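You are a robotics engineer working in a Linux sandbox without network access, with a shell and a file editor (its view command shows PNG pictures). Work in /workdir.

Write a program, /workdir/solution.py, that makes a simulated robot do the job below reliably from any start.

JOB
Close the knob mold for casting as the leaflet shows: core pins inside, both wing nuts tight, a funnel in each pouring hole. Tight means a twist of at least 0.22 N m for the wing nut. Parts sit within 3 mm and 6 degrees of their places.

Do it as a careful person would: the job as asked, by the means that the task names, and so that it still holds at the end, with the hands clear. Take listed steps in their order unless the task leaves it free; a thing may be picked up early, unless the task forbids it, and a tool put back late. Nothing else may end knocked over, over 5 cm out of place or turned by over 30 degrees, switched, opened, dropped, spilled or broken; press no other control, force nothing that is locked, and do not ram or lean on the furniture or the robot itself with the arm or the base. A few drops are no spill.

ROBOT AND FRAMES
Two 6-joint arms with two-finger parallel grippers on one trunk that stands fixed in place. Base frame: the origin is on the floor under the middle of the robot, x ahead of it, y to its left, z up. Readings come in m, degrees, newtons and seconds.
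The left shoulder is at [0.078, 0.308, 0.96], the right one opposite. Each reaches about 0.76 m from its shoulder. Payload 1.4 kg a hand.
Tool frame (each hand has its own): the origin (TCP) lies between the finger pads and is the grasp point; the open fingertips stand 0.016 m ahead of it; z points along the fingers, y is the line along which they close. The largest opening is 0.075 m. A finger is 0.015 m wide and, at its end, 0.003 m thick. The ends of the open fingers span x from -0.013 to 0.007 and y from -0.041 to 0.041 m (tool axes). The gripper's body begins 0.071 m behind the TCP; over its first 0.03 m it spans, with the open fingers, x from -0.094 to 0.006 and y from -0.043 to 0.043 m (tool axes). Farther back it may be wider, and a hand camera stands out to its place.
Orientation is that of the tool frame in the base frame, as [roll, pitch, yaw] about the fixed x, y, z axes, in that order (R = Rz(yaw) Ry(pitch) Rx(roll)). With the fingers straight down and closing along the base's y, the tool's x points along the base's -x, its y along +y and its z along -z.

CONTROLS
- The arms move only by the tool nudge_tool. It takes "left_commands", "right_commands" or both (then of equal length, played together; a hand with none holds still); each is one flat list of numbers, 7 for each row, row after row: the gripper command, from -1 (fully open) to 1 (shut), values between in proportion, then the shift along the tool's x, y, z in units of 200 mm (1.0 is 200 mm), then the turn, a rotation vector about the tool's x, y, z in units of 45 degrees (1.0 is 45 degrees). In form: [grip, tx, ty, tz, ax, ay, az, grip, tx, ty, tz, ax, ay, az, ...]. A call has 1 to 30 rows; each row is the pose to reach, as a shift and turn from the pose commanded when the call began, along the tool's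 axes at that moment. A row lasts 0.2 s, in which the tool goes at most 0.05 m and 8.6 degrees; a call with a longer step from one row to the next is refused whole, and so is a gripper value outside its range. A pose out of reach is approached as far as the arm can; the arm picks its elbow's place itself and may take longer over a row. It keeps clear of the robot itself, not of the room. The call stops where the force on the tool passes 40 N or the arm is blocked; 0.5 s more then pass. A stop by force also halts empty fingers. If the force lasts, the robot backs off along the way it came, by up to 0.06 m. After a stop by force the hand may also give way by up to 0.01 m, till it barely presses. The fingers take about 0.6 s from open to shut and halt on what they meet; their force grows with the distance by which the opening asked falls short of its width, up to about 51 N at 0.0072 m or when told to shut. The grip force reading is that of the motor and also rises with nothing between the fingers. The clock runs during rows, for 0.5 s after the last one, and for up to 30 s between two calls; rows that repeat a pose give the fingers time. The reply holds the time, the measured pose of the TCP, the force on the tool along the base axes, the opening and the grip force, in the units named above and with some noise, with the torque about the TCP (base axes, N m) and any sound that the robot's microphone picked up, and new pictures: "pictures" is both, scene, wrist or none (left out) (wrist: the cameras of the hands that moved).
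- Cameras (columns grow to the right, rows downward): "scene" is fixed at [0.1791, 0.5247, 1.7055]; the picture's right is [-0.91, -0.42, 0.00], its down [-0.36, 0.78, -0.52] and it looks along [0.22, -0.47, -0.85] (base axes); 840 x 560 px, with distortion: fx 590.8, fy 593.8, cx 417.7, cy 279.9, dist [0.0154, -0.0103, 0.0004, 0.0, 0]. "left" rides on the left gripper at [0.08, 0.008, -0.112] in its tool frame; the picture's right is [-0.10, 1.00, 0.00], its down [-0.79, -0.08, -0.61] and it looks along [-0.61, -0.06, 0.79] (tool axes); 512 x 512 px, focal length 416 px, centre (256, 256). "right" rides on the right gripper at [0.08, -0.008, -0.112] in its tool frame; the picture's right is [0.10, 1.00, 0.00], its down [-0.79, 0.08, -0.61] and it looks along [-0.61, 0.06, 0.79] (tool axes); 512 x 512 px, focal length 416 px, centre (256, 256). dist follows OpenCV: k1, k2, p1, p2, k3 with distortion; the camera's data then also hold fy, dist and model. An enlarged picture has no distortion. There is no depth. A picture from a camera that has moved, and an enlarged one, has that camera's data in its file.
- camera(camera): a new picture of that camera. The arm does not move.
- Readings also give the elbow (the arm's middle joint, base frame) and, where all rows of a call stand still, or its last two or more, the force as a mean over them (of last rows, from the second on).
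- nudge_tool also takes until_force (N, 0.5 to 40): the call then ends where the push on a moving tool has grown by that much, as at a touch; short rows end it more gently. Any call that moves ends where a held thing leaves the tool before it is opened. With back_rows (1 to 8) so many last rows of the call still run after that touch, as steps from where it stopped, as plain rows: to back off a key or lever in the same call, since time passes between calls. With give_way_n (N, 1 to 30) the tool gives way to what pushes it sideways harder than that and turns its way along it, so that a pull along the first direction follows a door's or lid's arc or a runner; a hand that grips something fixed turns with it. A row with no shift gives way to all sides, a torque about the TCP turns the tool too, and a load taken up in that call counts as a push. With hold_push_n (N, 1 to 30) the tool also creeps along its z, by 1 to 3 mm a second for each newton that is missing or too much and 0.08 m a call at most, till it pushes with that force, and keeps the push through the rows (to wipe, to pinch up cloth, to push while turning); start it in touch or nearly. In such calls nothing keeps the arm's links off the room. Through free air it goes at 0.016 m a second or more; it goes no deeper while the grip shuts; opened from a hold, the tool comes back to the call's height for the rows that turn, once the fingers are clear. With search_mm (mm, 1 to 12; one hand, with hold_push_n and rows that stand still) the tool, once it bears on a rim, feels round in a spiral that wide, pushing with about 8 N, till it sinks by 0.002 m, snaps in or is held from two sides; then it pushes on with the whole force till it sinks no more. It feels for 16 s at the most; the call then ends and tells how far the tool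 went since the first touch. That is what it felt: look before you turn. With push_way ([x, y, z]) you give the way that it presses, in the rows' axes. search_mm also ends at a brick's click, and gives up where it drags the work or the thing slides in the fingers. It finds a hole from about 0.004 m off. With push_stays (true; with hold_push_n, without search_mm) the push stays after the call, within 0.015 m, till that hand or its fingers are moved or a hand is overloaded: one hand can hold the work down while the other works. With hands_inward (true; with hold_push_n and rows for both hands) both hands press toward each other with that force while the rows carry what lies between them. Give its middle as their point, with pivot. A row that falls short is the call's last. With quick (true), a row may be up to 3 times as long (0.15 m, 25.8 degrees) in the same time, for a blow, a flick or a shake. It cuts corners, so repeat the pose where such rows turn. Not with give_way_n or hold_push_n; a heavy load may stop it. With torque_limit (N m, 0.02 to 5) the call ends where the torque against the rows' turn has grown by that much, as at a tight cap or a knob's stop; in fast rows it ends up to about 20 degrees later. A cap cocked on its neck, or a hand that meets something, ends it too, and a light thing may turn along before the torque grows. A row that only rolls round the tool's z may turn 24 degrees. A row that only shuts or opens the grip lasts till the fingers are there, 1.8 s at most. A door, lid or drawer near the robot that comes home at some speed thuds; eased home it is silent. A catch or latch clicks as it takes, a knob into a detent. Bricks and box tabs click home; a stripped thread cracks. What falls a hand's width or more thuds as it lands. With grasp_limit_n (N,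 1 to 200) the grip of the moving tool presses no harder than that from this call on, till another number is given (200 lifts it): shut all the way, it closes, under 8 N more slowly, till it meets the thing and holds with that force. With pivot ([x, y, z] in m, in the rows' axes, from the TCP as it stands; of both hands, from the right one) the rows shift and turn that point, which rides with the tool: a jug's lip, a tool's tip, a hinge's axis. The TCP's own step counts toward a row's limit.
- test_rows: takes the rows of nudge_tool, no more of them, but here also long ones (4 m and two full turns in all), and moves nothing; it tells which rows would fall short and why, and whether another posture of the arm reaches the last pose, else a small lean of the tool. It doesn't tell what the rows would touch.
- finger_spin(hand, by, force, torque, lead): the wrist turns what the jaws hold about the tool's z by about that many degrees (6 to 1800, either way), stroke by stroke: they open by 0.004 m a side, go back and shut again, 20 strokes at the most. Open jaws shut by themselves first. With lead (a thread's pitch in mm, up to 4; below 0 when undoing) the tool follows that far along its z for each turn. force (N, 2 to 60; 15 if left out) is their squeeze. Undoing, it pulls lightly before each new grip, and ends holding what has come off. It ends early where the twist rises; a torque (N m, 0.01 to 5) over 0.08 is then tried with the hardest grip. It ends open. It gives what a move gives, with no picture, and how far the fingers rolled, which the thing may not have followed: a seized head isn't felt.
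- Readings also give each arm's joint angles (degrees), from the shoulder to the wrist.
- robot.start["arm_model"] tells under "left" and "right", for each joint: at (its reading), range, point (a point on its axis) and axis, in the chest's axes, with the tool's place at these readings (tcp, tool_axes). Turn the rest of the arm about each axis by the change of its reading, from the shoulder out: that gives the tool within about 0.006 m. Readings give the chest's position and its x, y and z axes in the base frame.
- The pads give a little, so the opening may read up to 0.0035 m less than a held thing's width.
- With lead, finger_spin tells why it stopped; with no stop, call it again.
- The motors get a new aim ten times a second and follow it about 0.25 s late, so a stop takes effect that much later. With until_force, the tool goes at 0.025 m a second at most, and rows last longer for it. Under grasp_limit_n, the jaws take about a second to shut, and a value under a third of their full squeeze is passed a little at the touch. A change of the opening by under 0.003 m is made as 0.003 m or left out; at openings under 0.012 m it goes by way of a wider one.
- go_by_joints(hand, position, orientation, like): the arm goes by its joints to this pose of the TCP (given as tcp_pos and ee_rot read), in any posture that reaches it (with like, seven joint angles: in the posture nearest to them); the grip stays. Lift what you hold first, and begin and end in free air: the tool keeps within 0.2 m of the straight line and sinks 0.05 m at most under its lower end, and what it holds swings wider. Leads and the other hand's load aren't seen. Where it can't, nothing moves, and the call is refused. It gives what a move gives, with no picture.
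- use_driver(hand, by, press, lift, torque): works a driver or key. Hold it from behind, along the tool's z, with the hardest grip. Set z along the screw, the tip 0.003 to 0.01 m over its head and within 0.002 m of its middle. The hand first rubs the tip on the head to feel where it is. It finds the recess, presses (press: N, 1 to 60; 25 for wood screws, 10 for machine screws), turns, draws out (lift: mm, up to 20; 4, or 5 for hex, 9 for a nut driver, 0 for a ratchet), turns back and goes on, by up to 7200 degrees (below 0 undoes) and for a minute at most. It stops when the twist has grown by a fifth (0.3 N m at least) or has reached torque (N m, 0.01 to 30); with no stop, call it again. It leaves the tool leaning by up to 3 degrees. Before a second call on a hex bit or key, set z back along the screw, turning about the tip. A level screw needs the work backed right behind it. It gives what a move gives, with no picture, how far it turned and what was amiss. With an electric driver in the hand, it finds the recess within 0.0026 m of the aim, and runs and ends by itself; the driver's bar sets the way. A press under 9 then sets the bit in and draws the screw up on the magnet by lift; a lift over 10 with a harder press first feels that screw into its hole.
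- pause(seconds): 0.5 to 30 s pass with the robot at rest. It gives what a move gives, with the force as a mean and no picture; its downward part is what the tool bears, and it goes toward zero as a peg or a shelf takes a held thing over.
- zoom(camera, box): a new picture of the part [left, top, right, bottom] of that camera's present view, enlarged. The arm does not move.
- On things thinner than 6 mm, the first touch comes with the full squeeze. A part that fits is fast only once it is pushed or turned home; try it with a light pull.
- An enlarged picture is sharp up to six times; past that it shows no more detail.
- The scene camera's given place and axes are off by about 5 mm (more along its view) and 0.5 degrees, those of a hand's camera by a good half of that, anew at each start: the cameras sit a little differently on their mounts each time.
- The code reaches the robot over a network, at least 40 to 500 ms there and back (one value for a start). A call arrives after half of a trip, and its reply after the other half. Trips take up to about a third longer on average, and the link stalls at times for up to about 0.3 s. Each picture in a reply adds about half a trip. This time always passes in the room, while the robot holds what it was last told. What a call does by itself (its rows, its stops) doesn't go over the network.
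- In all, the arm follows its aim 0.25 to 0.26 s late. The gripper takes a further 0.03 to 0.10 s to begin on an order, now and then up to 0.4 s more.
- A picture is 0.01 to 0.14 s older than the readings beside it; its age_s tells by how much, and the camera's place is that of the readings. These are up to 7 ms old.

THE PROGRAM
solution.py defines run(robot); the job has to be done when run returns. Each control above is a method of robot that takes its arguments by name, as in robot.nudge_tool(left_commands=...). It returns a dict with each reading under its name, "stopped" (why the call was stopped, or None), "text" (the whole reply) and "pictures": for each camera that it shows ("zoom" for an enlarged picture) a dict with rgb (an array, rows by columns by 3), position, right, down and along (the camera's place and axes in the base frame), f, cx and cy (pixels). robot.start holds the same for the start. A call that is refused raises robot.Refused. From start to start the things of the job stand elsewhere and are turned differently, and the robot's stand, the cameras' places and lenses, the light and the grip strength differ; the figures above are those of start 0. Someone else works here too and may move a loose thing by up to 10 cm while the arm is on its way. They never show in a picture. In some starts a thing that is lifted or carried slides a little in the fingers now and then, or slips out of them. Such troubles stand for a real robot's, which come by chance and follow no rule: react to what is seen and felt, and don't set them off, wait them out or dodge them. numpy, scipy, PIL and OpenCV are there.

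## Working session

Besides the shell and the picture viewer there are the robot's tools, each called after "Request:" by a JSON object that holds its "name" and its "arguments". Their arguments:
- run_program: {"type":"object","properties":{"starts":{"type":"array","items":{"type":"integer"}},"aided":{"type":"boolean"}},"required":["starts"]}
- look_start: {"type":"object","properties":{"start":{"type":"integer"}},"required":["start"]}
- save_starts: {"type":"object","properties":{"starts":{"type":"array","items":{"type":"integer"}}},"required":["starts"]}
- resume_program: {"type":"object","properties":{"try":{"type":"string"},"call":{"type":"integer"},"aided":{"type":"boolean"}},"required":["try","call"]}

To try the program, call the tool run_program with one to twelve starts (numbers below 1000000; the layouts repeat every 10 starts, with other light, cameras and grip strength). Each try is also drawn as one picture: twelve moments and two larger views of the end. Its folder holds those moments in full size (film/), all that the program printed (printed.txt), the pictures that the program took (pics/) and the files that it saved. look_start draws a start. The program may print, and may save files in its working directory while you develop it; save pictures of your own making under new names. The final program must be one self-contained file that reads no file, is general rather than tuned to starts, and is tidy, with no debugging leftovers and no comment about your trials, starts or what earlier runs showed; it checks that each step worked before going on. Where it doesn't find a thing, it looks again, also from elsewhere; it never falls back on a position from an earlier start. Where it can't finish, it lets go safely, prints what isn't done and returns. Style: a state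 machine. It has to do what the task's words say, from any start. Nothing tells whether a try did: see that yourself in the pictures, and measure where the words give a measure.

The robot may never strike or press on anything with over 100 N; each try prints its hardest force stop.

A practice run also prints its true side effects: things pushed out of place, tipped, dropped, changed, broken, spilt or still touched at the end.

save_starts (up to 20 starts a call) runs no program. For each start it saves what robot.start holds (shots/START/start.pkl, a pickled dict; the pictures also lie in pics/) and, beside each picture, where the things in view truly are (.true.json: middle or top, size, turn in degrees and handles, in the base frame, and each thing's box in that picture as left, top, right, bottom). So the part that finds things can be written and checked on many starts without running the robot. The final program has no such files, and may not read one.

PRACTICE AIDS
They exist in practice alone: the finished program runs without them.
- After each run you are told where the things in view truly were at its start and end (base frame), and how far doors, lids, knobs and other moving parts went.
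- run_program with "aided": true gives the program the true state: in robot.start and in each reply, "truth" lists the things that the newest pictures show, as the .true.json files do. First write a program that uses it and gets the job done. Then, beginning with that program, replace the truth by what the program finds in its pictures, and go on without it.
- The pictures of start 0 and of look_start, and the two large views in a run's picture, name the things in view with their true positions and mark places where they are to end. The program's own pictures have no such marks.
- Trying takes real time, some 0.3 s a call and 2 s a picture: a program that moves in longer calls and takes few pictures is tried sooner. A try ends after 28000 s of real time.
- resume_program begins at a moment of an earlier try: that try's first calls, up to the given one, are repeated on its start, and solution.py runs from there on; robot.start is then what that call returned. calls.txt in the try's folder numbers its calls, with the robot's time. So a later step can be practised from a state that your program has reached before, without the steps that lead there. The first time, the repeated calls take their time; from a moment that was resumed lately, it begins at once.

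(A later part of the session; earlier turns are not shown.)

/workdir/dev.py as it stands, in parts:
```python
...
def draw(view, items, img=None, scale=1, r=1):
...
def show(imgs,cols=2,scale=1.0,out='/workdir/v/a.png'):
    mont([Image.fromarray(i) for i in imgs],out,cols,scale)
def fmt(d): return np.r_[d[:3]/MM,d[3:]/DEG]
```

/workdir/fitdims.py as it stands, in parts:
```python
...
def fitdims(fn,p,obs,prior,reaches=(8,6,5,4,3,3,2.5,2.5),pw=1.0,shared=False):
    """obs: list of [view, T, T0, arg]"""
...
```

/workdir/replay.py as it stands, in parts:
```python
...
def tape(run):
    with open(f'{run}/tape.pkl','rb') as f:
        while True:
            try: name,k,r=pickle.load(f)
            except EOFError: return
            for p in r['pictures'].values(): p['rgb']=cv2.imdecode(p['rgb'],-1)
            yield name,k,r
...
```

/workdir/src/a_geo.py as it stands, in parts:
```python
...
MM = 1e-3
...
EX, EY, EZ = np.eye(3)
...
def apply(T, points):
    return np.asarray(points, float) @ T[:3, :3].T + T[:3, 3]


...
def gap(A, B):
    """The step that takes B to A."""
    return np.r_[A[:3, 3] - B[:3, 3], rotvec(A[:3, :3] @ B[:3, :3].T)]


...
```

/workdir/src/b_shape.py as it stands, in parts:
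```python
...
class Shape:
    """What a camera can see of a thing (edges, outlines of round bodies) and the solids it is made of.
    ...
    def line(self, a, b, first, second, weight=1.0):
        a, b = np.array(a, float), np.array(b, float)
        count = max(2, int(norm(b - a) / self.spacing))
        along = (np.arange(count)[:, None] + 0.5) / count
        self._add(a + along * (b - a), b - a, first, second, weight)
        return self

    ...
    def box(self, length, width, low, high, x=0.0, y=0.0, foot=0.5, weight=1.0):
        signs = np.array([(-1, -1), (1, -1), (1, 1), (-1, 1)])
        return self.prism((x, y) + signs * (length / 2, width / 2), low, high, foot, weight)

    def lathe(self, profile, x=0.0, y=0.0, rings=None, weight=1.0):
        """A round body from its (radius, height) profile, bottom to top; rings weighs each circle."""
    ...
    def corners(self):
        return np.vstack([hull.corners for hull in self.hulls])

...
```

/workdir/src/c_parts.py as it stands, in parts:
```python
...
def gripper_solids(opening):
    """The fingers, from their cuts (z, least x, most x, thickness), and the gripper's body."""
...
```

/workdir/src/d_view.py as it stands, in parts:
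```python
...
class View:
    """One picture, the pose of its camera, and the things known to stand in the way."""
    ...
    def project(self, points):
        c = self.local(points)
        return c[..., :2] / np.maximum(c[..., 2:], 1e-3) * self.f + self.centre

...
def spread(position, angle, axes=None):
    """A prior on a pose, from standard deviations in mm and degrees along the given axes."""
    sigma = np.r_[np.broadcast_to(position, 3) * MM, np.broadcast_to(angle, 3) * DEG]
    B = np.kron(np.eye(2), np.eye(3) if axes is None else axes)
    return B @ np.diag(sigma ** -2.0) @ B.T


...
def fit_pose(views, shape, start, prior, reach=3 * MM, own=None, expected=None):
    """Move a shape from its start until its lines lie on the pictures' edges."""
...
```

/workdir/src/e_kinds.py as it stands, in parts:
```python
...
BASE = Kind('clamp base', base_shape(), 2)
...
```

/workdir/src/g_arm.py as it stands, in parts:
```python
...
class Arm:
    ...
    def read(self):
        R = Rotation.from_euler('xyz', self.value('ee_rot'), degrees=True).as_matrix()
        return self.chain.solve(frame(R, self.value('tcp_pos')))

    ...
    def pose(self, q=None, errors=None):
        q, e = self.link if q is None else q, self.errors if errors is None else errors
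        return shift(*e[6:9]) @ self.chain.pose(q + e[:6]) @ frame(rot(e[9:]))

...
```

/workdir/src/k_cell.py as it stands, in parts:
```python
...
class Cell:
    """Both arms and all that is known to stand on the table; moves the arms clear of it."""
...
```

```bash
cd /workdir && cat src/i_plan.py src/k_cell.py devkit.py m2.py dev.py mk.sh
```

```text
# ---------------------------------------------------------------- choosing arm, grasp and way

def strain(arm, poses):
    """A cost for working at each pose of the tool, infinite where the arm can't."""
    room = np.minimum(arm.room(poses), arm.room(raised(poses, 25 * MM)) + 2 * DEG) / DEG
    lean = np.arccos(np.clip(-poses[..., 2, 2], -1, 1)) / DEG
    return np.where((room < 3) | (lean > 66), np.inf, np.maximum(14 - room, 0) ** 2 / 40 + (lean / 35) ** 2)


class Station:
    """A place where a part is taken up or let go: for each arm and grasp, the best pose of the tool and its cost."""

    def __init__(self, arms, relief, grasps, poses, costs=0.0, slant=30, slack=0.0, judge=None):
        tools = np.asarray(poses)[:, None] @ np.array([grasp.pose for grasp in grasps])
        level = np.abs(tools[..., 2, 1]) < np.sin(slant * DEG)
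        table = np.array([np.where(level, strain(arm, tools), np.inf) for arm in arms]) + np.reshape(costs, (-1, 1))
        openings = np.array([grasp.opening for grasp in grasps])
        for opening in set(openings):
            asked = np.isfinite(table).any(0) & (openings == opening)
            table[:, asked] += relief.crowding(raised(tools[asked], slack), opening)
        if judge:
            for costs, arm in zip(table, arms):
                asked = np.isfinite(costs)
                costs[asked] += judge(arm, tools[asked], np.asarray(poses)[np.nonzero(asked)[0]])
        self.costs, best = table.min(1), table.argmin(1)
        self.tools, self.parts = tools[best, np.arange(len(grasps))], np.asarray(poses)[best]


class Leg:
    """One carry: an arm takes the part with the tool at one pose and lets it go with the tool at another."""

    def __init__(self, arm, grasp, take, put, part, final):
        self.arm, self.grasp, self.take, self.put, self.part, self.final = arm, grasp, take, put, part, final


def flattest(kind, T):
    """The pose of a round part, rolled so that its y axis is level."""
    if not kind.round or tilt(T) < 15 * DEG:
        return T
    side = unit(np.cross(EZ, T[:3, 2]))
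    return frame(np.column_stack([np.cross(side, T[:3, 2]), side, T[:3, 2]]), T[:3, 3])


def equals(kind, T):
    """All the poses that a part at T could be said to have."""
    T = flattest(kind, T)
    return T @ (kind.twins[::12] if kind.round and tilt(T) > 15 * DEG else kind.twins)


def free_spots(relief, kind, arms):
    """Places on the mat with room for the part: (pose of the spot, its cost), a few turns at each of a few places."""
    x, y, yaw = (a.ravel() for a in np.meshgrid(np.arange(-0.14, 0.14, 0.015), np.arange(-0.3, 0.31, 0.015),
                                                np.arange(12) * np.pi / 6))
    half = np.ptp(apply(kind.rests[0][0], kind.corners), axis=0)[:2] / 2
    footprint = np.array([(u, v, 0) for u in np.linspace(-1, 1, 13) * half[0] for v in np.linspace(-1, 1, 5) * half[1]])
    spots = np.tile(np.eye(4), (len(x), 1, 1))
    spots[:, :3, :3], spots[:, 0, 3], spots[:, 1, 3] = Rotation.from_euler('z', yaw).as_matrix(), x, y
    on_mat = (np.abs(footprint @ spots[:, :2, :3].transpose(0, 2, 1) + spots[:, None, :2, 3]) < (0.15, 0.32)).all((1, 2))
    spots, yaw = relief.board @ spots[on_mat], yaw[on_mat]
    gaps = relief.gaps(spots, footprint)
    clutter = cv2.GaussianBlur(np.clip(relief.height - MAT_Z, 0, 0.05), (0, 0), 18)[relief._cells(spots[:, :3, 3])]
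    chosen = []
    for arm in arms:
        reach = np.linalg.norm(spots[:, :2, 3] - arm.chain.foot[:2], axis=1)
        cost = np.where(gaps[:, 1] < -MM, np.inf, 300 * clutter + (gaps[:, 2] < -MM) + ((reach - 0.39) / 0.08) ** 2)
        for angle in set(yaw):
            left = np.where(yaw == angle, cost, np.inf)
            for _ in range(3):
                best = left.argmin()
                if np.isfinite(left[best]):
                    chosen.append((spots[best], min(0.3 * left[best], 3.0)))
                left[np.linalg.norm(spots[:, :2, 3] - spots[best, :2, 3], axis=1) < 0.09] = np.inf
    return chosen


def plan_carry(arms, relief, kind, grasps, source, goal, goal_costs=None):
    """The first leg of the cheapest way from one station to another, by way of the mat where need be."""
    extra = np.array([grasp.cost for grasp in grasps])
    ending = goal.costs + np.where([grasp.final for grasp in grasps], 0, np.inf)
    options = [(ending, goal, True)]
    if (source.costs + extra + ending).min() > 9:
        stops = []
        for spot, spot_cost in free_spots(relief, kind, arms):
            for rest, puts in kind.rests:
                take = Station(arms, relief, grasps, equals(kind, spot @ rest))
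                poses = [T for put in puts for T in equals(kind, spot @ put)]
                put = take if len(puts) == 1 else Station(arms, relief, grasps, poses, [2 * tilt(T) for T in poses])
                stops.append((take, put, spot_cost + 6))
        onward = ending
        for _ in range(3):
            options[1:] = [(put.costs + cost + (take.costs + extra + onward).min(), put, False)
                           for take, put, cost in stops]
            onward = np.min([costs for costs, _, _ in options], axis=0)
    costs, station, final = min(options, key=lambda option: (source.costs + extra + option[0]).min())
    total = source.costs + extra + costs
    best = np.unravel_index(total.argmin(), total.shape)
    if not np.isfinite(total[best]):
        return None
    leg = Leg(arms[best[0]], grasps[best[1]], source.tools[best], station.tools[best], station.parts[best], final)
    leg.cost = float(total[best])
    leg.start = source.parts[best]
    return leg


# ---------------------------------------------------------------- the two arms at the table

def tool_turn(yaw, pitch=0.0, roll=0.0):
    """The tool pointing down, leant by pitch toward its camera's far side and by roll sideways."""
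    return turn(EZ, yaw * DEG) @ turn(EY, -pitch * DEG) @ turn(EX, roll * DEG) @ turn(EY, np.pi)


def note(*words):
    pass


def trace(tag, view, items):
    pass


class Cell:
    """Both arms and all that is known to stand on the table; moves the arms clear of it."""

    def __init__(self, robot):
        self.robot = robot
        self.arms = [Arm(robot, hand) for hand in ('left', 'right')]
        self.things = []
        self.board = self.base = None
        self.working = set(self.arms)

    def relief(self, *without):
        held = [arm.load[0] for arm in self.arms if arm.load]
        return Relief([t for t in self.things if t not in without and t not in held], self.board.pose)

    def screen(self, view):
        view.screens += [(t, t.shape, t.pose, 0.5 * MM) for t in self.things if t.kind is not BOARD]
        return view

    # -- moving

    def route(self, arm, T, relief):
        """Joint angles that lead to a pose: up, across and down, no higher than need be."""
        points = gripper_points(round(arm.opening(), 3))[::2]
        if arm.load:
            thing, hold = arm.load
            points = np.vstack([points, apply(hold, thing.kind.corners), apply(hold, thing.kind.shape.edges[::3, :3])])
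        start = arm.pose()
        low, high = arm.chain.range.T + ((4 * DEG,), (-4 * DEG,))
        best = None
        for lift in np.arange(0, 0.3, 0.025):
            level = min(start[2, 3], T[2, 3]) + lift
            a, b = (raised(P, max(0.0, level - P[2, 3])) for P in (start, T))
            up, down = np.clip(arm.line(start, a), low, high), np.clip(arm.line(T, b), low, high)
            count = int(np.abs(down[-1] - up[-1]).max() / (3 * DEG)) + 2
            across = np.linspace(up[-1], down[-1], count)
            gap_ = relief.gaps([arm.pose(q) for q in across], points)[:, 2].min()
            if best is None or gap_ > best[0]:
                best = gap_, [*up[:-1], *across[::2], *down[::-1], arm.joints(T)]
            if gap_ > 15 * MM:
                break
        return best[1]

    def travel(self, arm, T, relief=None):
        for other in self.working - {arm}:
            self.park(other)
        self.working.add(arm)
        return arm.play(arm.lead(self.route(arm, T, relief or self.relief())))

    def park(self, arm):
        side = np.sign(arm.chain.foot[1])
        T = shift(0.26, 0.48 * side, 1.0) @ tool_turn(35 * side)
        if self.board:
            path = self.route(arm, T, self.relief())
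        else:
            path = arm.line(arm.pose(), T)
        arm.play(arm.lead(path))
        self.working.discard(arm)

    # -- looking

    def outlooks(self, arm, target, distances, relief, pixel=(0, -0.2)):
        """Poses of the tool from which its camera has a point in view."""
        way = arm.mount[:3, :3] @ unit((*pixel, 1))
        poses = np.array([shift(*target) @ tool_turn(yaw, pitch, roll) @ shift(*-(arm.mount[:3, 3] + distance * way))
                          for yaw in range(-180, 180, 20) for pitch in range(-30, 31, 15) for roll in (-25, 0, 25)
                          for distance in distances])
        poses = poses[arm.room(poses) > 8 * DEG]
        points = gripper_points(0.075)[::2]
        return poses[relief.gaps(poses, points)[:, 2] > 30 * MM]

    def calibrate(self, arm):
        """Learn where the arm and its camera truly are from pictures of the base."""
        base, relief = self.base, self.relief()
        relief.floor(0.86)
        poses = self.outlooks(arm, base.middle(), (0.26, 0.34), relief)
        joints = arm.joints(poses)
        apart = np.full(len(poses), np.inf)
        sightings, views, mount = [], [], arm.mount
        choice = np.abs(joints - np.median(joints, 0)).sum(1).argmin()
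        for _ in range(10):
            apart = np.minimum(apart, np.linalg.norm((joints - joints[choice]) * (2, 2, 1.5, 1, 1, 0.6), axis=1))
            self.travel(arm, poses[choice], relief)
            view = arm.picture()
            views.append(view)
            turns = [base.pose @ turn(EZ, angle * DEG) for angle in range(-8, 9, 2)]
            starts = search_pose(view, BASE.shape, turns, 0.05 if len(sightings) < 2 else 0.025, level=False, keep=3)
            fits = [fit_pose([view], BASE.shape, T, spread(15, 4), 6 * MM) for _, T in starts]
            fit = max(fits, key=lambda f: f.support, default=None)
            if fit and fit.support > 0.5:
                sightings.append((arm.link, inv(view.pose) @ fit.pose))
                misses = arm.calibrate(sightings, base.pose)
                if (misses < 2).sum() >= 6:
                    break
            choice = apart.argmax()
        for view in views:
            view.pose, view.screens = mount, []
        fit = fit_pose(views, finger_lines(arm.opening()), np.eye(4), spread(3, 0.3), 6 * MM)
        arm.mount = shift(*-fit.pose[:3, 3]) @ mount
        misses = arm.calibrate(sightings, base.pose)
        note(arm.hand, 'mount', fit.support, gap(fit.pose, np.eye(4)), arm.errors[:6] / DEG, arm.errors[6:], misses)

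    def spot(self, arm, thing, radius):
        """Look at a resting thing from where the hand is, and note where it lies."""
        view = self.screen(arm.picture(thing.corners(radius)))
        kind, middle = thing.kind, thing.middle()
        turns = [0] if kind.round and tilt(thing.pose) < 15 * DEG else (0, -5, 5, -10, 10)
        poses = [shift(*middle) @ turn(EZ, angle * DEG) @ shift(*-middle) @ thing.pose for angle in turns]
        fits = [fit_pose([view], kind.shape, T, spread((20, 20, 1.0), (0.7, 0.7, 10)), 3 * MM, own=thing)
                for _, T in search_pose(view, kind.shape, poses, radius, own=thing, keep=2)]
        fit = max(fits, key=lambda f: f.support, default=None)
        if fit:
            note('spot', kind.name, fit.support, fit.count, gap(fit.pose, thing.pose))
            trace('spot', view, [(kind.shape, fit.pose)])
        if fit is None or fit.support < 0.5:
            return False
        thing.pose = fit.pose
        return True

    def mold(self):
        """The base and all that is seated on it, as one shape."""
        shape = Shape().join(BASE.shape, np.eye(4))
        for thing in self.things:
            if thing.seat is not None:
                shape.join(thing.kind.shape, thing.seat)
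        return shape

    def move_base(self, T):
        self.base.pose = T
        for thing in self.things:
            if thing.seat is not None:
                thing.pose = T @ thing.seat

    def spot_mold(self, views, radius=0.0):
        shape, start = self.mold(), self.base.pose
        for view in views:
            view.screens = [s for s in view.screens if not isinstance(s[0], Thing)]
            view.screens += [(t, t.shape, t.pose, 1.0 * MM) for t in self.things
                             if t.seat is None and t.kind not in (BOARD, BASE)]
        starts = [start]
        if radius:
            turns = [start @ turn(EZ, angle * DEG) for angle in range(-6, 7, 2)]
            starts = [T for _, T in search_pose(views[0], shape, turns, radius, keep=2)]
        fits = [fit_pose(views, shape, T, spread((5, 5, 3), (1, 1, 3)), 3 * MM) for T in starts]
        fit = max(fits, key=lambda f: f.support, default=None)
        if fit:
            fit.support < 0.85 and note('mold', fit.support, fit.count, gap(fit.pose, start))
        if fit is None or fit.support < 0.4:
            return False
        self.move_base(fit.pose)
        for view in views:
            view.screens = [s for s in view.screens if not isinstance(s[0], Thing)]
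            self.screen(view)
        return True

    def spot_load(self, arm, views, radius=0.0):
        """Measure how the thing in the fingers sits."""
        thing, hold = arm.load
        tool = arm.pose()
        thing.pose = tool @ hold
        if thing.kind in (PINK, TEAL):
            thing.shape = thing.kind.shape.squeezed(min(1.0, (arm.opening() + 0.2 * MM) / (56 * MM)))
        starts = [thing.pose]
        if radius:
            poses = [tool @ turn(EY, angle * DEG) @ hold for angle in (0, -6, 6)]
            starts += [T for _, T in search_pose(views[-1], thing.shape, poses, radius, thing, level=False, keep=2)]
        prior = spread((3, 1.5, 3), (3, 5, 3), tool[:3, :3])
        fits = [fit_pose(views, thing.shape, T, prior, (4 if radius else 2) * MM, thing, thing.pose) for T in starts]
        fit = max(fits, key=lambda f: f.support)
        step = gap(fit.pose, thing.pose)
        (norm(step[:3]) > MM or fit.support < 0.8) and note('load', fit.support, fit.count, np.r_[step[:3] @ tool[:3, :3], step[3:] @ tool[:3, :3]])
        if fit.support < 0.4:
            return False
        thing.pose, arm.load = fit.pose, (thing, inv(tool) @ fit.pose)
        return True


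# ---- development only
import pickle
from PIL import Image
np.set_printoptions(precision=2, suppress=True, linewidth=200)
_T = {'n': 0, 'robot': None, 'calls': 0, 'clock': 0}
def _f(w):
    if isinstance(w, np.ndarray) and w.shape == (6,) and np.abs(w).max() < 0.3 and np.abs(w[:3]).max() < 0.2: return str(np.r_[w[:3] / MM, w[3:] / DEG].round(1))
    if isinstance(w, (float, np.floating)): return '%.3g' % w
    return str(w)
def note(*words):
    with open('log.txt', 'a') as f: f.write('[%d %.0fs] ' % (_T['calls'], _T['clock']) + ' '.join(' '.join(_f(w) for w in words).split()).replace('[ ', '[') + '\n')
def trace(tag, view, items):
    img = view.rgb.copy()
    for k, (shape, T) in enumerate(items):
        P = shape.contour(apply(inv(T), view.pose[:3, 3]))[0]; W = apply(T, P)
        own = [s[0] for s in view.screens if s[1] is shape and np.abs(s[2] - T).max() < 0.3 and norm(s[2][:3, 3] - T[:3, 3]) < 0.02]
        W = W[view.shows(W, own[0] if own else None)]
        for u, v in view.project(W): cv2.circle(img, (int(u * 16), int(v * 16)), 13, [(255, 0, 0), (0, 255, 0), (255, 255, 0), (0, 0, 255), (255, 0, 255), (0, 255, 255)][k % 6], -1, cv2.LINE_AA, 4)
    _T['n'] += 1
    Image.fromarray(img).save('t%04d_%03d_%s.jpg' % (_T['calls'], _T['n'], tag), quality=88)
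class Spy:
    def __init__(s, robot): s.r = robot; s.start = robot.start; s.Refused = robot.Refused; s.truth = robot.start.get('truth'); _T['robot'] = s; record('start', {}, robot.start)
    def __getattr__(s, name):
        def call(**k):
            r = getattr(s.r, name)(**k); _T['calls'] += 1; _T['clock'] = r.get('clock', _T['clock']); s.last = r
            if r.get('truth'): s.truth = r['truth']
            record(name, k, r)
            extra = [l for l in r['text'].split('\n') if not any(l.startswith(p) for p in ('clock', 'left_', 'right_', 'chest', 'left joints', 'right joints'))] if name not in ('camera', 'zoom') else []
            if r.get('stopped') or extra: note('   <%s>' % name, {a: b for a, b in k.items() if 'commands' not in a}, ' / '.join(extra)[:300])
            return r
        return call
KN = {'pink mold half': PINK, 'teal mold half': TEAL, 'clamp plate': PLATE, 'core pin': PIN, 'small funnel': FUNNEL, 'wing nut': NUT, 'clamp base': BASE}
def thing_of(e):
    k = KN[e['name']]; T = turn(EZ, e['yaw'] * DEG) @ turn(EX, e['tilt'] * DEG); T[:3, 3] = np.array(e['centre']) - T[:3, :3] @ k.middle; return Thing(k, T)
def from_truth(cell, L):
    b = [e for e in L if 'base' in e['name']][0]['centre']
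    cell.board = Thing(BOARD, shift(b[0] + 0.01, b[1], MAT_Z))
    cell.things = [thing_of(e) for e in L if e['name'] in KN] + [cell.board, Thing(LEAFLET, shift(b[0] + 0.22, b[1], TABLE_Z))]
    cell.base = [t for t in cell.things if t.kind is BASE][0]; cell.base.pose[2, 3] = MAT_Z
def truth_of(name):
    return [(np.array(e['centre']) / MM).round(1).tolist() + [e.get('yaw'), e.get('tilt')] for e in _T['robot'].truth if name in e['name']]
def saved_layout():
    import os, re
    return pickle.load(open('/workdir/layouts.pkl', 'rb'))[int(re.search(r'start(\d+)', os.getcwd()).group(1)) % 10]
def record(name, k, r):
    if _T.get('replay'): return
    r = dict(r); r['pictures'] = {c: {**p, 'rgb': cv2.imencode('.png', np.ascontiguousarray(p['rgb']), [cv2.IMWRITE_PNG_COMPRESSION, 1])[1]} for c, p in (r.get('pictures') or {}).items()}
    with open('tape.pkl', 'ab') as f: pickle.dump((name, k, r), f)
def seats(k):
    z=POCKET_FLOOR
    S={PINK:[(0,z)],PIN:[(-24,z+6.6),(24,z+6.6)],TEAL:[(0,z+24)],PLATE:[(0,z+51.7)],NUT:[(-82,87),(82,87)],FUNNEL:[(-24,z+44.7),(24,z+44.7)]}[k]
    return [shift(x*MM,0,z*MM) for x,z in S]
ENTRY={PINK:4,PIN:10.4,TEAL:12,PLATE:24,NUT:1.5,FUNNEL:17}
def save(cell,tag):
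    st={'arms':[{k:v for k,v in a.__dict__.items() if k in('errors','mount','aim','link','friction','droop','droop_gain','grip')} for a in cell.arms],
        'load':[(cell.things.index(a.load[0]),a.load[1]) if a.load else None for a in cell.arms],'working':[a in cell.working for a in cell.arms],
        'things':[(t.kind.name,t.pose,t.seat) for t in cell.things],'calls':_T['calls'],'start':{k:v for k,v in cell.robot.start.items()}}
    pickle.dump(st,open(f'state_{tag}.pkl','wb')); note('SAVED',tag)
def restore(robot,path):
    st=pickle.load(open(path,'rb')); now=robot.start; robot.start=st['start']; cell=Cell(robot)
    K={k.name:k for k in (PINK,TEAL,PLATE,PIN,FUNNEL,NUT,BASE,BOARD,LEAFLET)}
    for n,p,s in st['things']: t=Thing(K[n],p); t.seat=s; cell.things.append(t)
    cell.base=[t for t in cell.things if t.kind is BASE][0]; cell.board=[t for t in cell.things if t.kind is BOARD][0]
    for a,d,l in zip(cell.arms,st['arms'],st['load']): a.__dict__.update(d); a.reply=now; a.load=(cell.things[l[0]],l[1]) if l else None
    cell.working={a for a,w in zip(cell.arms,st['working']) if w}; _T['calls']=st['calls']
    return cell
def take(cell,t,leg):
    arm=leg.arm; arm.grip=1-2*leg.grasp.opening/0.075
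    t.pose=leg.start; old=t.pose; cell.travel(arm,raised(leg.take,0.05))
    cell.spot(arm,t,0.015)
    T=shift(*(t.middle()-apply(old,t.kind.middle)))@leg.take if t.kind.round and tilt(old)<0.3 else t.pose@inv(old)@leg.take
    arm.glide(raised(T,0.03)); arm.reach(T,1.5*MM,2)
    arm.set_opening(0); note('closed',arm.opening(),arm.value('finger_force'),gap(arm.pose(),T))
    hold=inv(arm.pose())@t.pose; hold[1,3]-=apply(hold,t.kind.middle)[1]
    arm.load=(t,hold); arm.droop_gain[:]=0.8
    arm.glide(raised(arm.pose(),0.05)); t.pose=arm.pose()@hold
    v=cell.screen(arm.picture(t.corners(6*MM))); cell.spot_load(arm,[v],5*MM); trace('load',v,[(t.shape,t.pose)])
def nearest(kind,T,goal):
    """goal, turned about its axis to be most like T"""
    if kind.round or kind is NUT: return frame(aligning(T[:3,2],goal[:3,2])@T[:3,:3],goal[:3,3])
    return min((goal@W for W in kind.twins),key=lambda G:norm(gap(G,T)[3:]))
def look(cell,arm,t,first=False):
    t.pose=arm.pose()@arm.load[1]
    views=[cell.screen(arm.picture())]
    if t.kind not in (PINK,TEAL,PLATE): views.append(cell.screen(arm.picture(t.corners(14*MM))))
    cell.spot_mold(views,0.012 if first else 0); cell.spot_load(arm,views[-1:],4*MM if first else 0)
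    trace('look',views[-1],[(t.shape,t.pose),(cell.mold(),cell.base.pose)])
def hover(cell,arm,t,seat,P):
    k=t.kind; up=lambda mm:nearest(k,P,cell.base.pose@seat)@shift(z=mm*MM)
    cell.travel(arm,up(ENTRY[k]+20)@inv(arm.load[1])); look(cell,arm,t,True)
    for i in range(4):
        TT=up(ENTRY[k]+3)@inv(arm.load[1]); arm.glide(TT,8*MM); rd=gap(arm.pose(),TT); look(cell,arm,t)
        e=gap(t.pose,up(ENTRY[k]+3)); note('hover',e,'read',rd[:3]/MM)
        if norm(e[:2])<0.6*MM: break
    return up
def put(cell,arm,t,seat,P):
    k=t.kind; up=hover(cell,arm,t,seat,P)
    for mm in (ENTRY[k]-6,-6 if k is not PLATE else 8):
        arm.glide(up(mm)@inv(arm.load[1]),3*MM,free=False); note('down',mm,gap(arm.pose()@arm.load[1],up(0)),arm.value('ft_force'))
    look(cell,arm,t); note('seen',gap(t.pose,up(0)),truth_of(k.name.split()[-1] if k is not PINK and k is not TEAL else k.name))
    arm.play([arm.read()],free=False)
    arm.set_opening(arm.opening()+0.012); arm.load=None; t.shape=k.shape; arm.droop_gain[:]=0.8
    arm.glide(raised(arm.pose(),0.045)); t.pose=up(0)
    v=cell.screen(arm.picture()); cell.spot_mold([v]); t.pose=up(0)
    f=fit_pose([v],k.shape,t.pose,spread(2,2),3*MM,t); note('PLACED',k.name,f.support,fmt6(gap(inv(cell.base.pose)@f.pose,inv(cell.base.pose)@t.pose)),truth_of(k.name.split()[-1] if k is not PINK and k is not TEAL else k.name))
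    trace('placed',v,[(k.shape,f.pose),(cell.mold(),cell.base.pose)])
    t.seat=inv(cell.base.pose)@t.pose
def fmt6(d): return d
def do(cell,k):
    free=seats(k)
    for t in [t for t in cell.things if t.kind is k]:
        rel=cell.relief(t); tw=PIN.twins if k is NUT else k.twins
        goal=Station(cell.arms,rel,k.grasps,[cell.base.pose@S@W for S in free for W in tw],slack=(12 if k is PLATE else 4)*MM)
        leg=plan_carry(cell.arms,rel,k,k.grasps,Station(cell.arms,rel,k.grasps,equals(k,t.pose)),goal)
        note('=====',k.name,leg.arm.hand,leg.cost,leg.final)
        seat=free.pop(int(np.argmin([norm((cell.base.pose@S)[:3,3]-leg.part[:3,3]) for S in free])))
        take(cell,t,leg); put(cell,leg.arm,t,seat,leg.part)
def run(robot):
    robot=Spy(robot); cell=Cell(robot)
    for arm in cell.arms: cell.park(arm)
    from_truth(cell, saved_layout())
    for arm in cell.arms[::-1]: cell.calibrate(arm)
    save(cell,'cal')
    for k in (PINK,PIN,TEAL,PLATE): do(cell,k); save(cell,k.name.split()[0])
"""dev helpers: load src modules into one namespace"""
import glob, json, pickle, os, sys
from PIL import Image
from mont import mont
for f in sorted(glob.glob('/workdir/src/[a-y]_*.py')):
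    exec(compile(open(f).read(), f, 'exec'), globals())
np.set_printoptions(precision=2, suppress=True, linewidth=160)
def loadpic(path):
    d=json.load(open(path.replace('.png','.json'))); d['rgb']=np.array(Image.open(path).convert('RGB')); return d
def draw(view, items, img=None, scale=1, r=1):
    img=view.rgb.copy() if img is None else img
    if scale!=1 and img.shape[0]==view.rgb.shape[0]: img=cv2.resize(img,None,fx=scale,fy=scale,interpolation=cv2.INTER_CUBIC)
    for k,(shape,T) in enumerate(items):
        P=view.visible(shape,T)[0]
        if not len(P): continue
        uv=(view.project(apply(T,P))+0.5)*scale-0.5
        for u,v in uv: cv2.circle(img,(int(u*16),int(v*16)),int(16*r),[(255,0,0),(0,255,0),(255,255,0),(0,0,255),(255,0,255),(0,255,255)][k%6],-1,cv2.LINE_AA,4)
    return img
def show(imgs,cols=2,scale=1.0,out='/workdir/v/a.png'):
    mont([Image.fromarray(i) for i in imgs],out,cols,scale)
def fmt(d): return np.r_[d[:3]/MM,d[3:]/DEG]
#!/bin/bash
cd /workdir && cat src/[a-y]_*.py devkit.py $1 > solution.py && python3 -c "import solution"
```

View /workdir/start0/pics/000_scene.png

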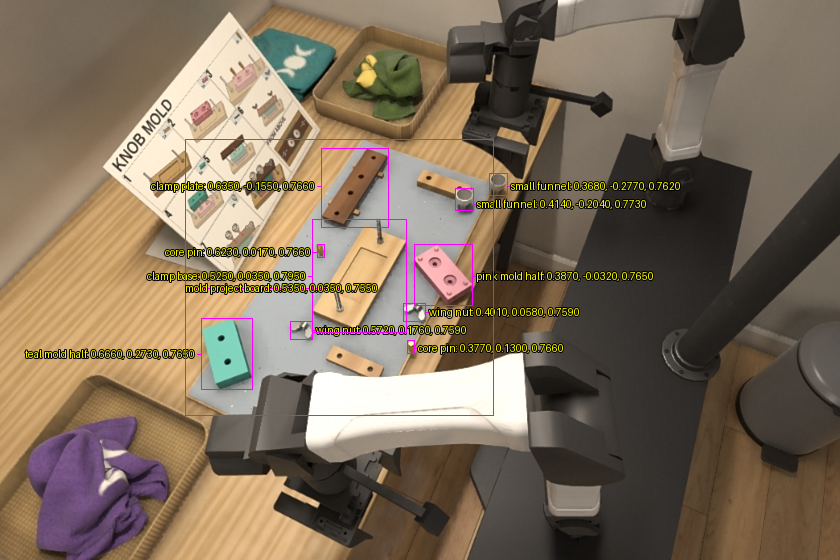

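```bash
cd /workdir && cat lay.py && ls runs runs/012_start17 | head -80 && python3 -c "
import pickle
L=pickle.load(open('layouts.pkl','rb'))
for e in L[7]: print(e)
"
```

```text
import json,glob,pickle
def truth(s):
    out={}
    for f in sorted(glob.glob(f'/workdir/shots/{s}/pics/*.true.json')):
        t=json.load(open(f)); t=t if isinstance(t,list) else t['things']
        for e in t: out[(e['name'],tuple(e['centre']))]=e
    return list(out.values())
if __name__=='__main__':
  for s in range(10):
    seen={}
    for k in (s,s+10):
        for e in truth(k): seen[(e['name'],tuple(round(c,2) for c in e['centre']))]=e
    print('--',s, ' | '.join(f"{e['name'].split()[0] if 'clamp' not in e['name'] else e['name'].split()[1]} {e['centre'][0]*1000:.0f},{e['centre'][1]*1000:.0f} z{e['foot_top_z'][0]*1000-700:.0f} y{e['yaw']:.0f} t{e['tilt']}" for e in sorted(seen.values(),key=lambda e:e['name']) if 'foot_top_z' in e))
def layout(s):
    seen={}
    for k in (s%10,s%10+10):
        for e in truth(k): seen[(e['name'],tuple(round(c,2) for c in e['centre']))]=e
    return list(seen.values())
runs:
002_start6
003_start6
004_start3
004_start7
005_start3
005_start7
006_start16
006_start3
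006_start4
007_start5
008_start4
009_start7
010_start7
011_start7
012_start17

runs/012_start17:
calls.txt
film
film.png
log.txt
pics
printed.txt
solution.py
state_cal.pkl
state_clamp.pkl
state_core.pkl
state_pink.pkl
state_teal.pkl
t0034_001_spot.jpg
t0039_002_load.jpg
t0042_003_look.jpg
t0044_004_look.jpg
t0046_005_look.jpg
t0048_006_look.jpg
t0050_007_look.jpg
t0053_008_look.jpg
t0057_009_placed.jpg
t0059_010_spot.jpg
t0065_011_load.jpg
t0068_012_look.jpg
t0071_013_look.jpg
t0074_014_look.jpg
t0077_015_look.jpg
t0081_016_look.jpg
t0085_017_placed.jpg
t0087_018_spot.jpg
t0093_019_load.jpg
t0096_020_look.jpg
t0099_021_look.jpg
t0102_022_look.jpg
t0105_023_look.jpg
t0108_024_look.jpg
t0112_025_look.jpg
t0116_026_placed.jpg
t0118_027_spot.jpg
t0123_028_load.jpg
t0125_029_look.jpg
t0127_030_look.jpg
t0129_031_look.jpg
t0131_032_look.jpg
t0133_033_look.jpg
t0136_034_look.jpg
t0140_035_placed.jpg
t0144_036_spot.jpg
t0150_037_load.jpg
t0152_038_look.jpg
t0154_039_look.jpg
t0156_040_look.jpg
t0158_041_look.jpg
t0160_042_look.jpg
t0163_043_look.jpg
t0167_044_placed.jpg
tape.pkl
{'name': 'pink mold half', 'centre': [0.245, 0.315, 0.765], 'size': [0.11, 0.056, 0.029], 'yaw': 51.0, 'tilt': 0, 'foot_top_z': [0.751, 0.78], 'box': [276, 324, 310, 368]}
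{'name': 'teal mold half', 'centre': [0.507, 0.372, 0.765], 'size': [0.11, 0.056, 0.028], 'yaw': -13.0, 'tilt': 0, 'foot_top_z': [0.751, 0.779], 'box': [233, 171, 273, 230]}
{'name': 'clamp plate', 'centre': [0.485, -0.105, 0.766], 'size': [0.2, 0.05, 0.01], 'yaw': -90.0, 'tilt': 0, 'foot_top_z': [0.761, 0.771], 'box': [452, 206, 504, 233]}
{'name': 'core pin', 'centre': [0.417, 0.311, 0.766], 'size': [0.012, 0.012, 0.03], 'yaw': -25.0, 'tilt': 0, 'foot_top_z': [0.751, 0.781]}
{'name': 'small funnel', 'centre': [0.387, -0.221, 0.773], 'size': [0.034, 0.034, 0.045], 'yaw': -106.0, 'tilt': 0, 'foot_top_z': [0.751, 0.796], 'box': [560, 256, 578, 275]}
{'name': 'core pin', 'centre': [0.242, 0.13, 0.766], 'size': [0.012, 0.012, 0.03], 'yaw': -57.0, 'tilt': 0, 'foot_top_z': [0.751, 0.781], 'box': [373, 335, 380, 344]}
{'name': 'small funnel', 'centre': [0.216, 0.028, 0.762], 'size': [0.034, 0.034, 0.045], 'yaw': 160.0, 'tilt': 0, 'foot_top_z': [0.74, 0.785], 'box': [423, 344, 441, 364]}
{'name': 'wing nut', 'centre': [0.304, -0.131, 0.759], 'size': [0.044, 0.017, 0.023], 'yaw': -162.0, 'tilt': 90, 'foot_top_z': [0.751, 0.768], 'box': [509, 302, 526, 324]}
{'name': 'wing nut', 'centre': [0.271, 0.084, 0.759], 'size': [0.044, 0.017, 0.023], 'yaw': -11.0, 'tilt': 90, 'foot_top_z': [0.751, 0.768], 'box': [395, 315, 410, 339]}
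{'name': 'clamp base', 'centre': [0.375, 0.085, 0.795], 'size': [0.21, 0.09, 0.088], 'yaw': -90.0, 'tilt': 0, 'foot_top_z': [0.751, 0.839], 'box': [346, 247, 459, 298]}
{'name': 'mold project board', 'centre': [0.385, 0.085, 0.755], 'size': [0.66, 0.32, 0.03], 'yaw': -90.0, 'tilt': 0, 'foot_top_z': [0.74, 0.77], 'box': [233, 189, 579, 357]}
{'name': 'mold leaflet', 'centre': [0.691, -0.016, 0.873], 'size': [0.42, 0.193, 0.265], 'yaw': -82.0, 'tilt': 0, 'foot_top_z': [0.74, 1.005], 'box': [341, 15, 582, 181]}
{'name': 'green t-shirt', 'centre': [0.565, -0.424, 0.775], 'corners': [[0.475, -0.42, 0.77], [0.606, -0.53, 0.746], [0.671, -0.395, 0.75], [0.545, -0.31, 0.757]], 'top_z': 0.84, 'own_corners': [[0.522, -0.424, 0.745], [0.565, -0.44, 0.745], [0.614, -0.504, 0.745], [0.554, -0.318, 0.747]], 'lies_open': 0.2, 'neck': [0.615, -0.399, 0.745], 'box': [606, 139, 719, 234]}
```

```bash
cd /workdir && cat fitdims.py replay.py; echo ------; sed -n 1,40p dims.py; cat runs/012_start17/calls.txt | cut -c1-110 | sed -n '28,62p'
```

```text
from dev import *
from scipy.spatial import cKDTree
def fitdims(fn,p,obs,prior,reaches=(8,6,5,4,3,3,2.5,2.5),pw=1.0,shared=False):
    """obs: list of [view, T, T0, arg]"""
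    keys=list(p); p0=dict(p)
    for reach in reaches:
        n=len(keys); N=n+6*(1 if shared else len(obs)); A=np.zeros((N,N)); b=np.zeros(N)
        cache={}
        for j,(v,T,T0,arg) in enumerate(obs):
            if arg not in cache: cache[arg]=(fn(p,arg),[fn({**p,k:p[k]+1e-4},arg) for k in keys])
            sh,sh2=cache[arg]; jj=0 if shared else j
            miss,J,w,st=edge_terms(v,sh,T,reach); P,t,_=v.visible(sh,T); px,nn=v.normals(apply(T,P),t@T[:3,:3].T)
            Jf=np.zeros((len(miss),N)); Jf[:,n+6*jj:n+6*jj+6]=J
            for i,s2 in enumerate(sh2):
                P2=v.visible(s2,T)[0]; d,ix=cKDTree(P2).query(P); ok=d<1e-6
                Jf[ok,i]=((v.project(apply(T,P2[ix]))-px)*nn).sum(1)[ok]/1e-4
            w=w*trust(miss,st,reach); A+=Jf.T@(Jf*w[:,None]); b+=Jf.T@(w*miss)
            if not shared or j==0:
                sl=slice(n+6*jj,n+6*jj+6); A[sl,sl]+=prior; b[sl]+=prior@gap(T0,T)
        A[:n,:n]+=np.eye(n)*pw; b[:n]+=0.3*pw*np.array([p0[k]-p[k] for k in keys])
        x=np.linalg.solve(A,b)
        for i,k in enumerate(keys): p[k]+=x[i]
        for j,o in enumerate(obs): jj=0 if shared else j; o[1]=moved(o[1],x[n+6*jj:n+6*jj+6])
    return p
"""python3 replay.py runs/NNN_startS [lastcall]: run the present solution.py on the recorded replies; output in /workdir/rp/..."""
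import sys,os,pickle,shutil,cv2,runpy
def tape(run):
    with open(f'{run}/tape.pkl','rb') as f:
        while True:
            try: name,k,r=pickle.load(f)
            except EOFError: return
            for p in r['pictures'].values(): p['rgb']=cv2.imdecode(p['rgb'],-1)
            yield name,k,r
class End(BaseException): pass
class Robot:
    class Refused(Exception): pass
    def __init__(s,run,last): s.t=tape(run); s.start=next(s.t)[2]; s.n=0; s.last=last
    def __getattr__(s,name):
        def call(**k):
            s.n+=1; e=next(s.t,None)
            if e is None or s.n>s.last: raise End('end')
            if e[0]!=name and {e[0],name}!={'zoom','camera'}: raise End(f'diverged at {s.n}: {e[0]} vs {name}')
            r=e[2]
            if e[0]!=name: p=list(r['pictures'].values())[0]; r['pictures']={'zoom':p,k['camera']:p}
            return r
        return call
if __name__=='__main__':
    run=os.path.abspath(sys.argv[1]); out='/workdir/rp/'+os.path.basename(run)
    shutil.rmtree(out,ignore_errors=True); os.makedirs(out); os.chdir(out)
    g=runpy.run_path('/workdir/solution.py'); g['_T']['replay']=True
    try: g['run'](Robot(run,int(sys.argv[2]) if len(sys.argv)>2 else 1e9))
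    except End as e: print(e)
------
from dev import *
from scipy.optimize import least_squares
def base(p):
    s=Shape(3).box(210,90,0,p['h'])
    a,b,h=p['pl']/2,p['pw']/2,p['h']
    for (x0,y0,x1,y1) in ((-a,-b,a,-b),(a,-b,a,b),(a,b,-a,b),(-a,b,-a,-b)): s.line((x0,y0,h),(x1,y1,h),EZ,EZ)
    for sx in (-1,1):
        s.lathe([(p['sr'],h+6.5),(p['sr'],p['top']-1),(p['tr'],p['top'])],x=sx*p['sx'],rings=(0,0,1))
    return s
def pink(p):
    h=p['h']; s=Shape(2).box(110,56,p['z0'],h)
    for sx in (-1,1):
        s.ring(sx*p['cx'],0,h,p['cr'])
        s.ring(sx*p['cx'],0,h-p['cd'],p['hr'],weight=0)
        for sy in (-1,1): s.lathe([(p['k0'],h),(p['k1'],h+p['kh'])],x=sx*p['kx'],y=sy*p['ky'])
    return s
def teal(p):
    s=Shape(2).box(110,56,0,p['h'])
    for sx in (-1,1): s.ring(sx*p['cx'],0,p['h'],p['cr'])
    return s
def plate(p):
    s=Shape(3).box(200,50,0,p['h'])
    for sx in (-1,1): s.ring(sx*p['cx'],0,p['h'],p['cr']).ring(sx*p['sx'],0,p['h'],p['sr'])
    return s
def pin(p):
    return Shape(1).lathe([(p['r0'],0),(p['r1'],1),(p['r1'],p['z1']),(p['r2'],p['z1']),(p['r2'],p['z2']),(p['r3'],30)],rings=(1,0,0,1,1,1))
def funnel(p):
    return Shape(1).lathe([(p['r0'],0),(p['r1'],1),(p['r1'],p['z1']),(p['r2'],p['z1']),(17,p['z2']),(17,45)],rings=(1,0,0,1,0.3,1)).ring(0,0,45,p['ri'])
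M={'clamp base':(base,dict(h=16,pl=112,pw=58,sr=4,top=88,tr=3,sx=82)),
 'pink mold half':(pink,dict(h=23.5,z0=0,cx=24,cr=13,cd=7,hr=5,k0=5,k1=3,kh=5,kx=46,ky=20)),
 'teal mold half':(teal,dict(h=28,cx=24,cr=6)),
 'clamp plate':(plate,dict(h=10,cx=24,cr=6,sx=82,sr=5.2)),
 'core pin':(pin,dict(r0=3,r1=4,z1=10,r2=6,z2=28.5,r3=4.5)),
 'small funnel':(funnel,dict(r0=3.5,r1=4.5,z1=16,r2=7,z2=33,ri=15.5))}
data=[]
for s in (3,7):
    out,sc,tr=pickle.load(open(f'runs/005_start{s}/z.pkl','rb')); data+=out
tr6=eval(open('runs/002_start6/printed.txt').read().split('\n')[1])
for k,i in (('006',9),('009',0),('010',3),('010',5),('011',4),('005',1)): data.append((tr6[i],loadpic(f'runs/002_start6/pics/{k}_zoom.png')))
def search(v,shape,T,rad=45):
28 84.1 s camera
29 88.5 s nudge_tool
30 88.6 s camera
31 96.1 s nudge_tool
32 96.3 s camera
33 104.3 s nudge_tool
34 104.5 s zoom
35 105.7 s nudge_tool
36 107.0 s nudge_tool
37 108.5 s nudge_tool
38 109.8 s nudge_tool
39 110.0 s zoom
40 117.2 s nudge_tool
41 119.1 s nudge_tool
42 119.2 s camera
43 121.1 s nudge_tool
44 121.3 s camera
45 122.4 s nudge_tool
46 122.5 s camera
47 123.9 s nudge_tool
48 124.1 s camera
49 125.3 s nudge_tool
50 125.4 s camera
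51 127.0 s nudge_tool
52 128.0 s nudge_tool
53 128.2 s camera
54 129.3 s nudge_tool
55 130.4 s nudge_tool
56 131.4 s nudge_tool
57 131.6 s camera
58 136.9 s nudge_tool
59 137.1 s zoom
60 138.1 s nudge_tool
61 139.4 s nudge_tool
62 140.2 s nudge_tool
```

```bash
cd /workdir && cat > t.py <<'E'
from fitdims import *
from replay import tape
st=pickle.load(open('runs/012_start17/state_cal.pkl','rb'))
class R: start=st['start']
cell=Cell(R)
for a,d in zip(cell.arms,st['arms']): a.__dict__.update(d)
B=[p for n,p,s in st['things'] if n=='clamp base'][0]
obs=[]
for i,(name,k,r) in enumerate(tape('runs/012_start17')):
    if i>32: break
    if name=='camera':
        a=cell.arms[k['camera']=='right']; a.reply=r; T=a.pose(a.read())
        v=View(r['pictures'][k['camera']],T@a.mount); v.screens.append((a,gripper_solids(0.075),T,MM))
        f=fit_pose([v],BASE.shape,B,spread(10,3),6*MM); print(i,f.support,fmt(gap(f.pose,B)))
        obs.append([v,f.pose,f.pose,0])
def base(p,arg):
    h=p['h']; s=Shape(2).box(p['L'],90,0,h,foot=1)
    a,b=p['pl']/2,p['pw']/2
    for (x0,y0,x1,y1) in ((-a,-b,a,-b),(a,-b,a,b),(a,b,-a,b),(-a,b,-a,-b)): s.line((x0,y0,h),(x1,y1,h),EZ,EZ)
    for sx in (-1,1):
        s.lathe([(p['sr'],h+7),(p['sr'],p['top']-1),(p['tr'],p['top'])],x=sx*p['sx'],rings=(0,0,1))
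    return s
for h0 in (17,20):
    p=fitdims(base,dict(h=h0,L=210,pl=111.2,pw=57.5,sr=3.85,top=88.5+h0-17,tr=3,sx=82),obs,spread(10,3))
    print({k:round(v,2) for k,v in p.items()})
sh=base(p,0)
def crop(v,T):
    img=draw(v,[(sh,T)],scale=3,r=0.8); uv=v.project(apply(T,sh.corners()))*3; a=np.clip(uv.min(0)-20,0,None).astype(int); b=(uv.max(0)+20).astype(int)
    c=img[a[1]:b[1],a[0]:b[0]]; out=np.zeros((700,800,3),np.uint8); c=c[:700,:800]; out[:c.shape[0],:c.shape[1]]=c; return out
show([crop(o[0],o[1]) for o in (obs[1],obs[2],obs[8],obs[9])],2,1.0)
E
python3 t.py
```

```text
Traceback (most recent call last):
  File "/workdir/t.py", line 12, in <module>
    a=cell.arms[k['camera']=='right']; a.reply=r; T=a.pose(a.read())
                                                           ~~~~~~^^
  File "/workdir/src/g_arm.py", line 32, in read
    R = Rotation.from_euler('xyz', self.value('ee_rot'), degrees=True).as_matrix()
                                   ~~~~~~~~~~^^^^^^^^^^
  File "/workdir/src/g_arm.py", line 29, in value
    return np.array(self.reply[f'{self.hand}_{name}'], float)
                    ~~~~~~~~~~^^^^^^^^^^^^^^^^^^^^^^^
KeyError: 'right_ee_rot'
```

```bash
cd /workdir && python3 - <<'E'
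s=open('t.py').read()
s=s.replace("    if name=='camera':\n        a=cell.arms[k['camera']=='right']; a.reply=r;","    if name=='nudge_tool': last=r\n    if name=='camera':\n        a=cell.arms[k['camera']=='right']; a.reply=last;")
open('t.py','w').write(s)
E
python3 t.py
```

```text
4 0.894630192502533 [-0.9   1.97  1.87  0.14  0.    0.18]
6 0.929637526652452 [-0.61 -1.14 -0.33  0.4   0.36  0.2 ]
9 0.9886104783599089 [-1.14  1.26  1.59 -0.14  0.49  0.51]
11 0.8947368421052632 [ 0.76 -2.82 -1.79 -0.16 -0.15 -0.13]
14 0.8858230256898192 [-1.07  0.85 -1.13  0.43 -0.19  0.23]
16 0.9351145038167938 [ 0.39  0.45  1.07 -0.24  0.02 -0.16]
19 0.9149425287356322 [ 1.48 -2.53  0.22 -0.24 -0.   -0.38]
21 0.908662900188324 [-2.78  0.33 -0.83 -0.31  0.51  0.15]
23 0.9111111111111111 [-1.33 -0.9   0.94 -0.82  0.55 -0.32]
26 0.8518843120070114 [-0.02 -2.21  1.56 -0.12  0.53 -0.1 ]
28 0.9496981891348089 [ 0.24  0.11  1.4  -0.02  0.1   0.22]
30 1.0 [-2.91 -1.07 -0.75 -0.48  0.35 -0.4 ]
32 0.9390815370196813 [ 1.07  0.19  0.41 -0.24 -0.04  0.12]
{'h': np.float64(16.99), 'L': np.float64(210.23), 'pl': np.float64(111.97), 'pw': np.float64(57.92), 'sr': np.float64(3.78), 'top': np.float64(86.11), 'tr': np.float64(2.9), 'sx': np.float64(82.15)}
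{'h': np.float64(16.99), 'L': np.float64(210.35), 'pl': np.float64(112.03), 'pw': np.float64(57.93), 'sr': np.float64(3.75), 'top': np.float64(88.91), 'tr': np.float64(2.79), 'sx': np.float64(82.09)}
```

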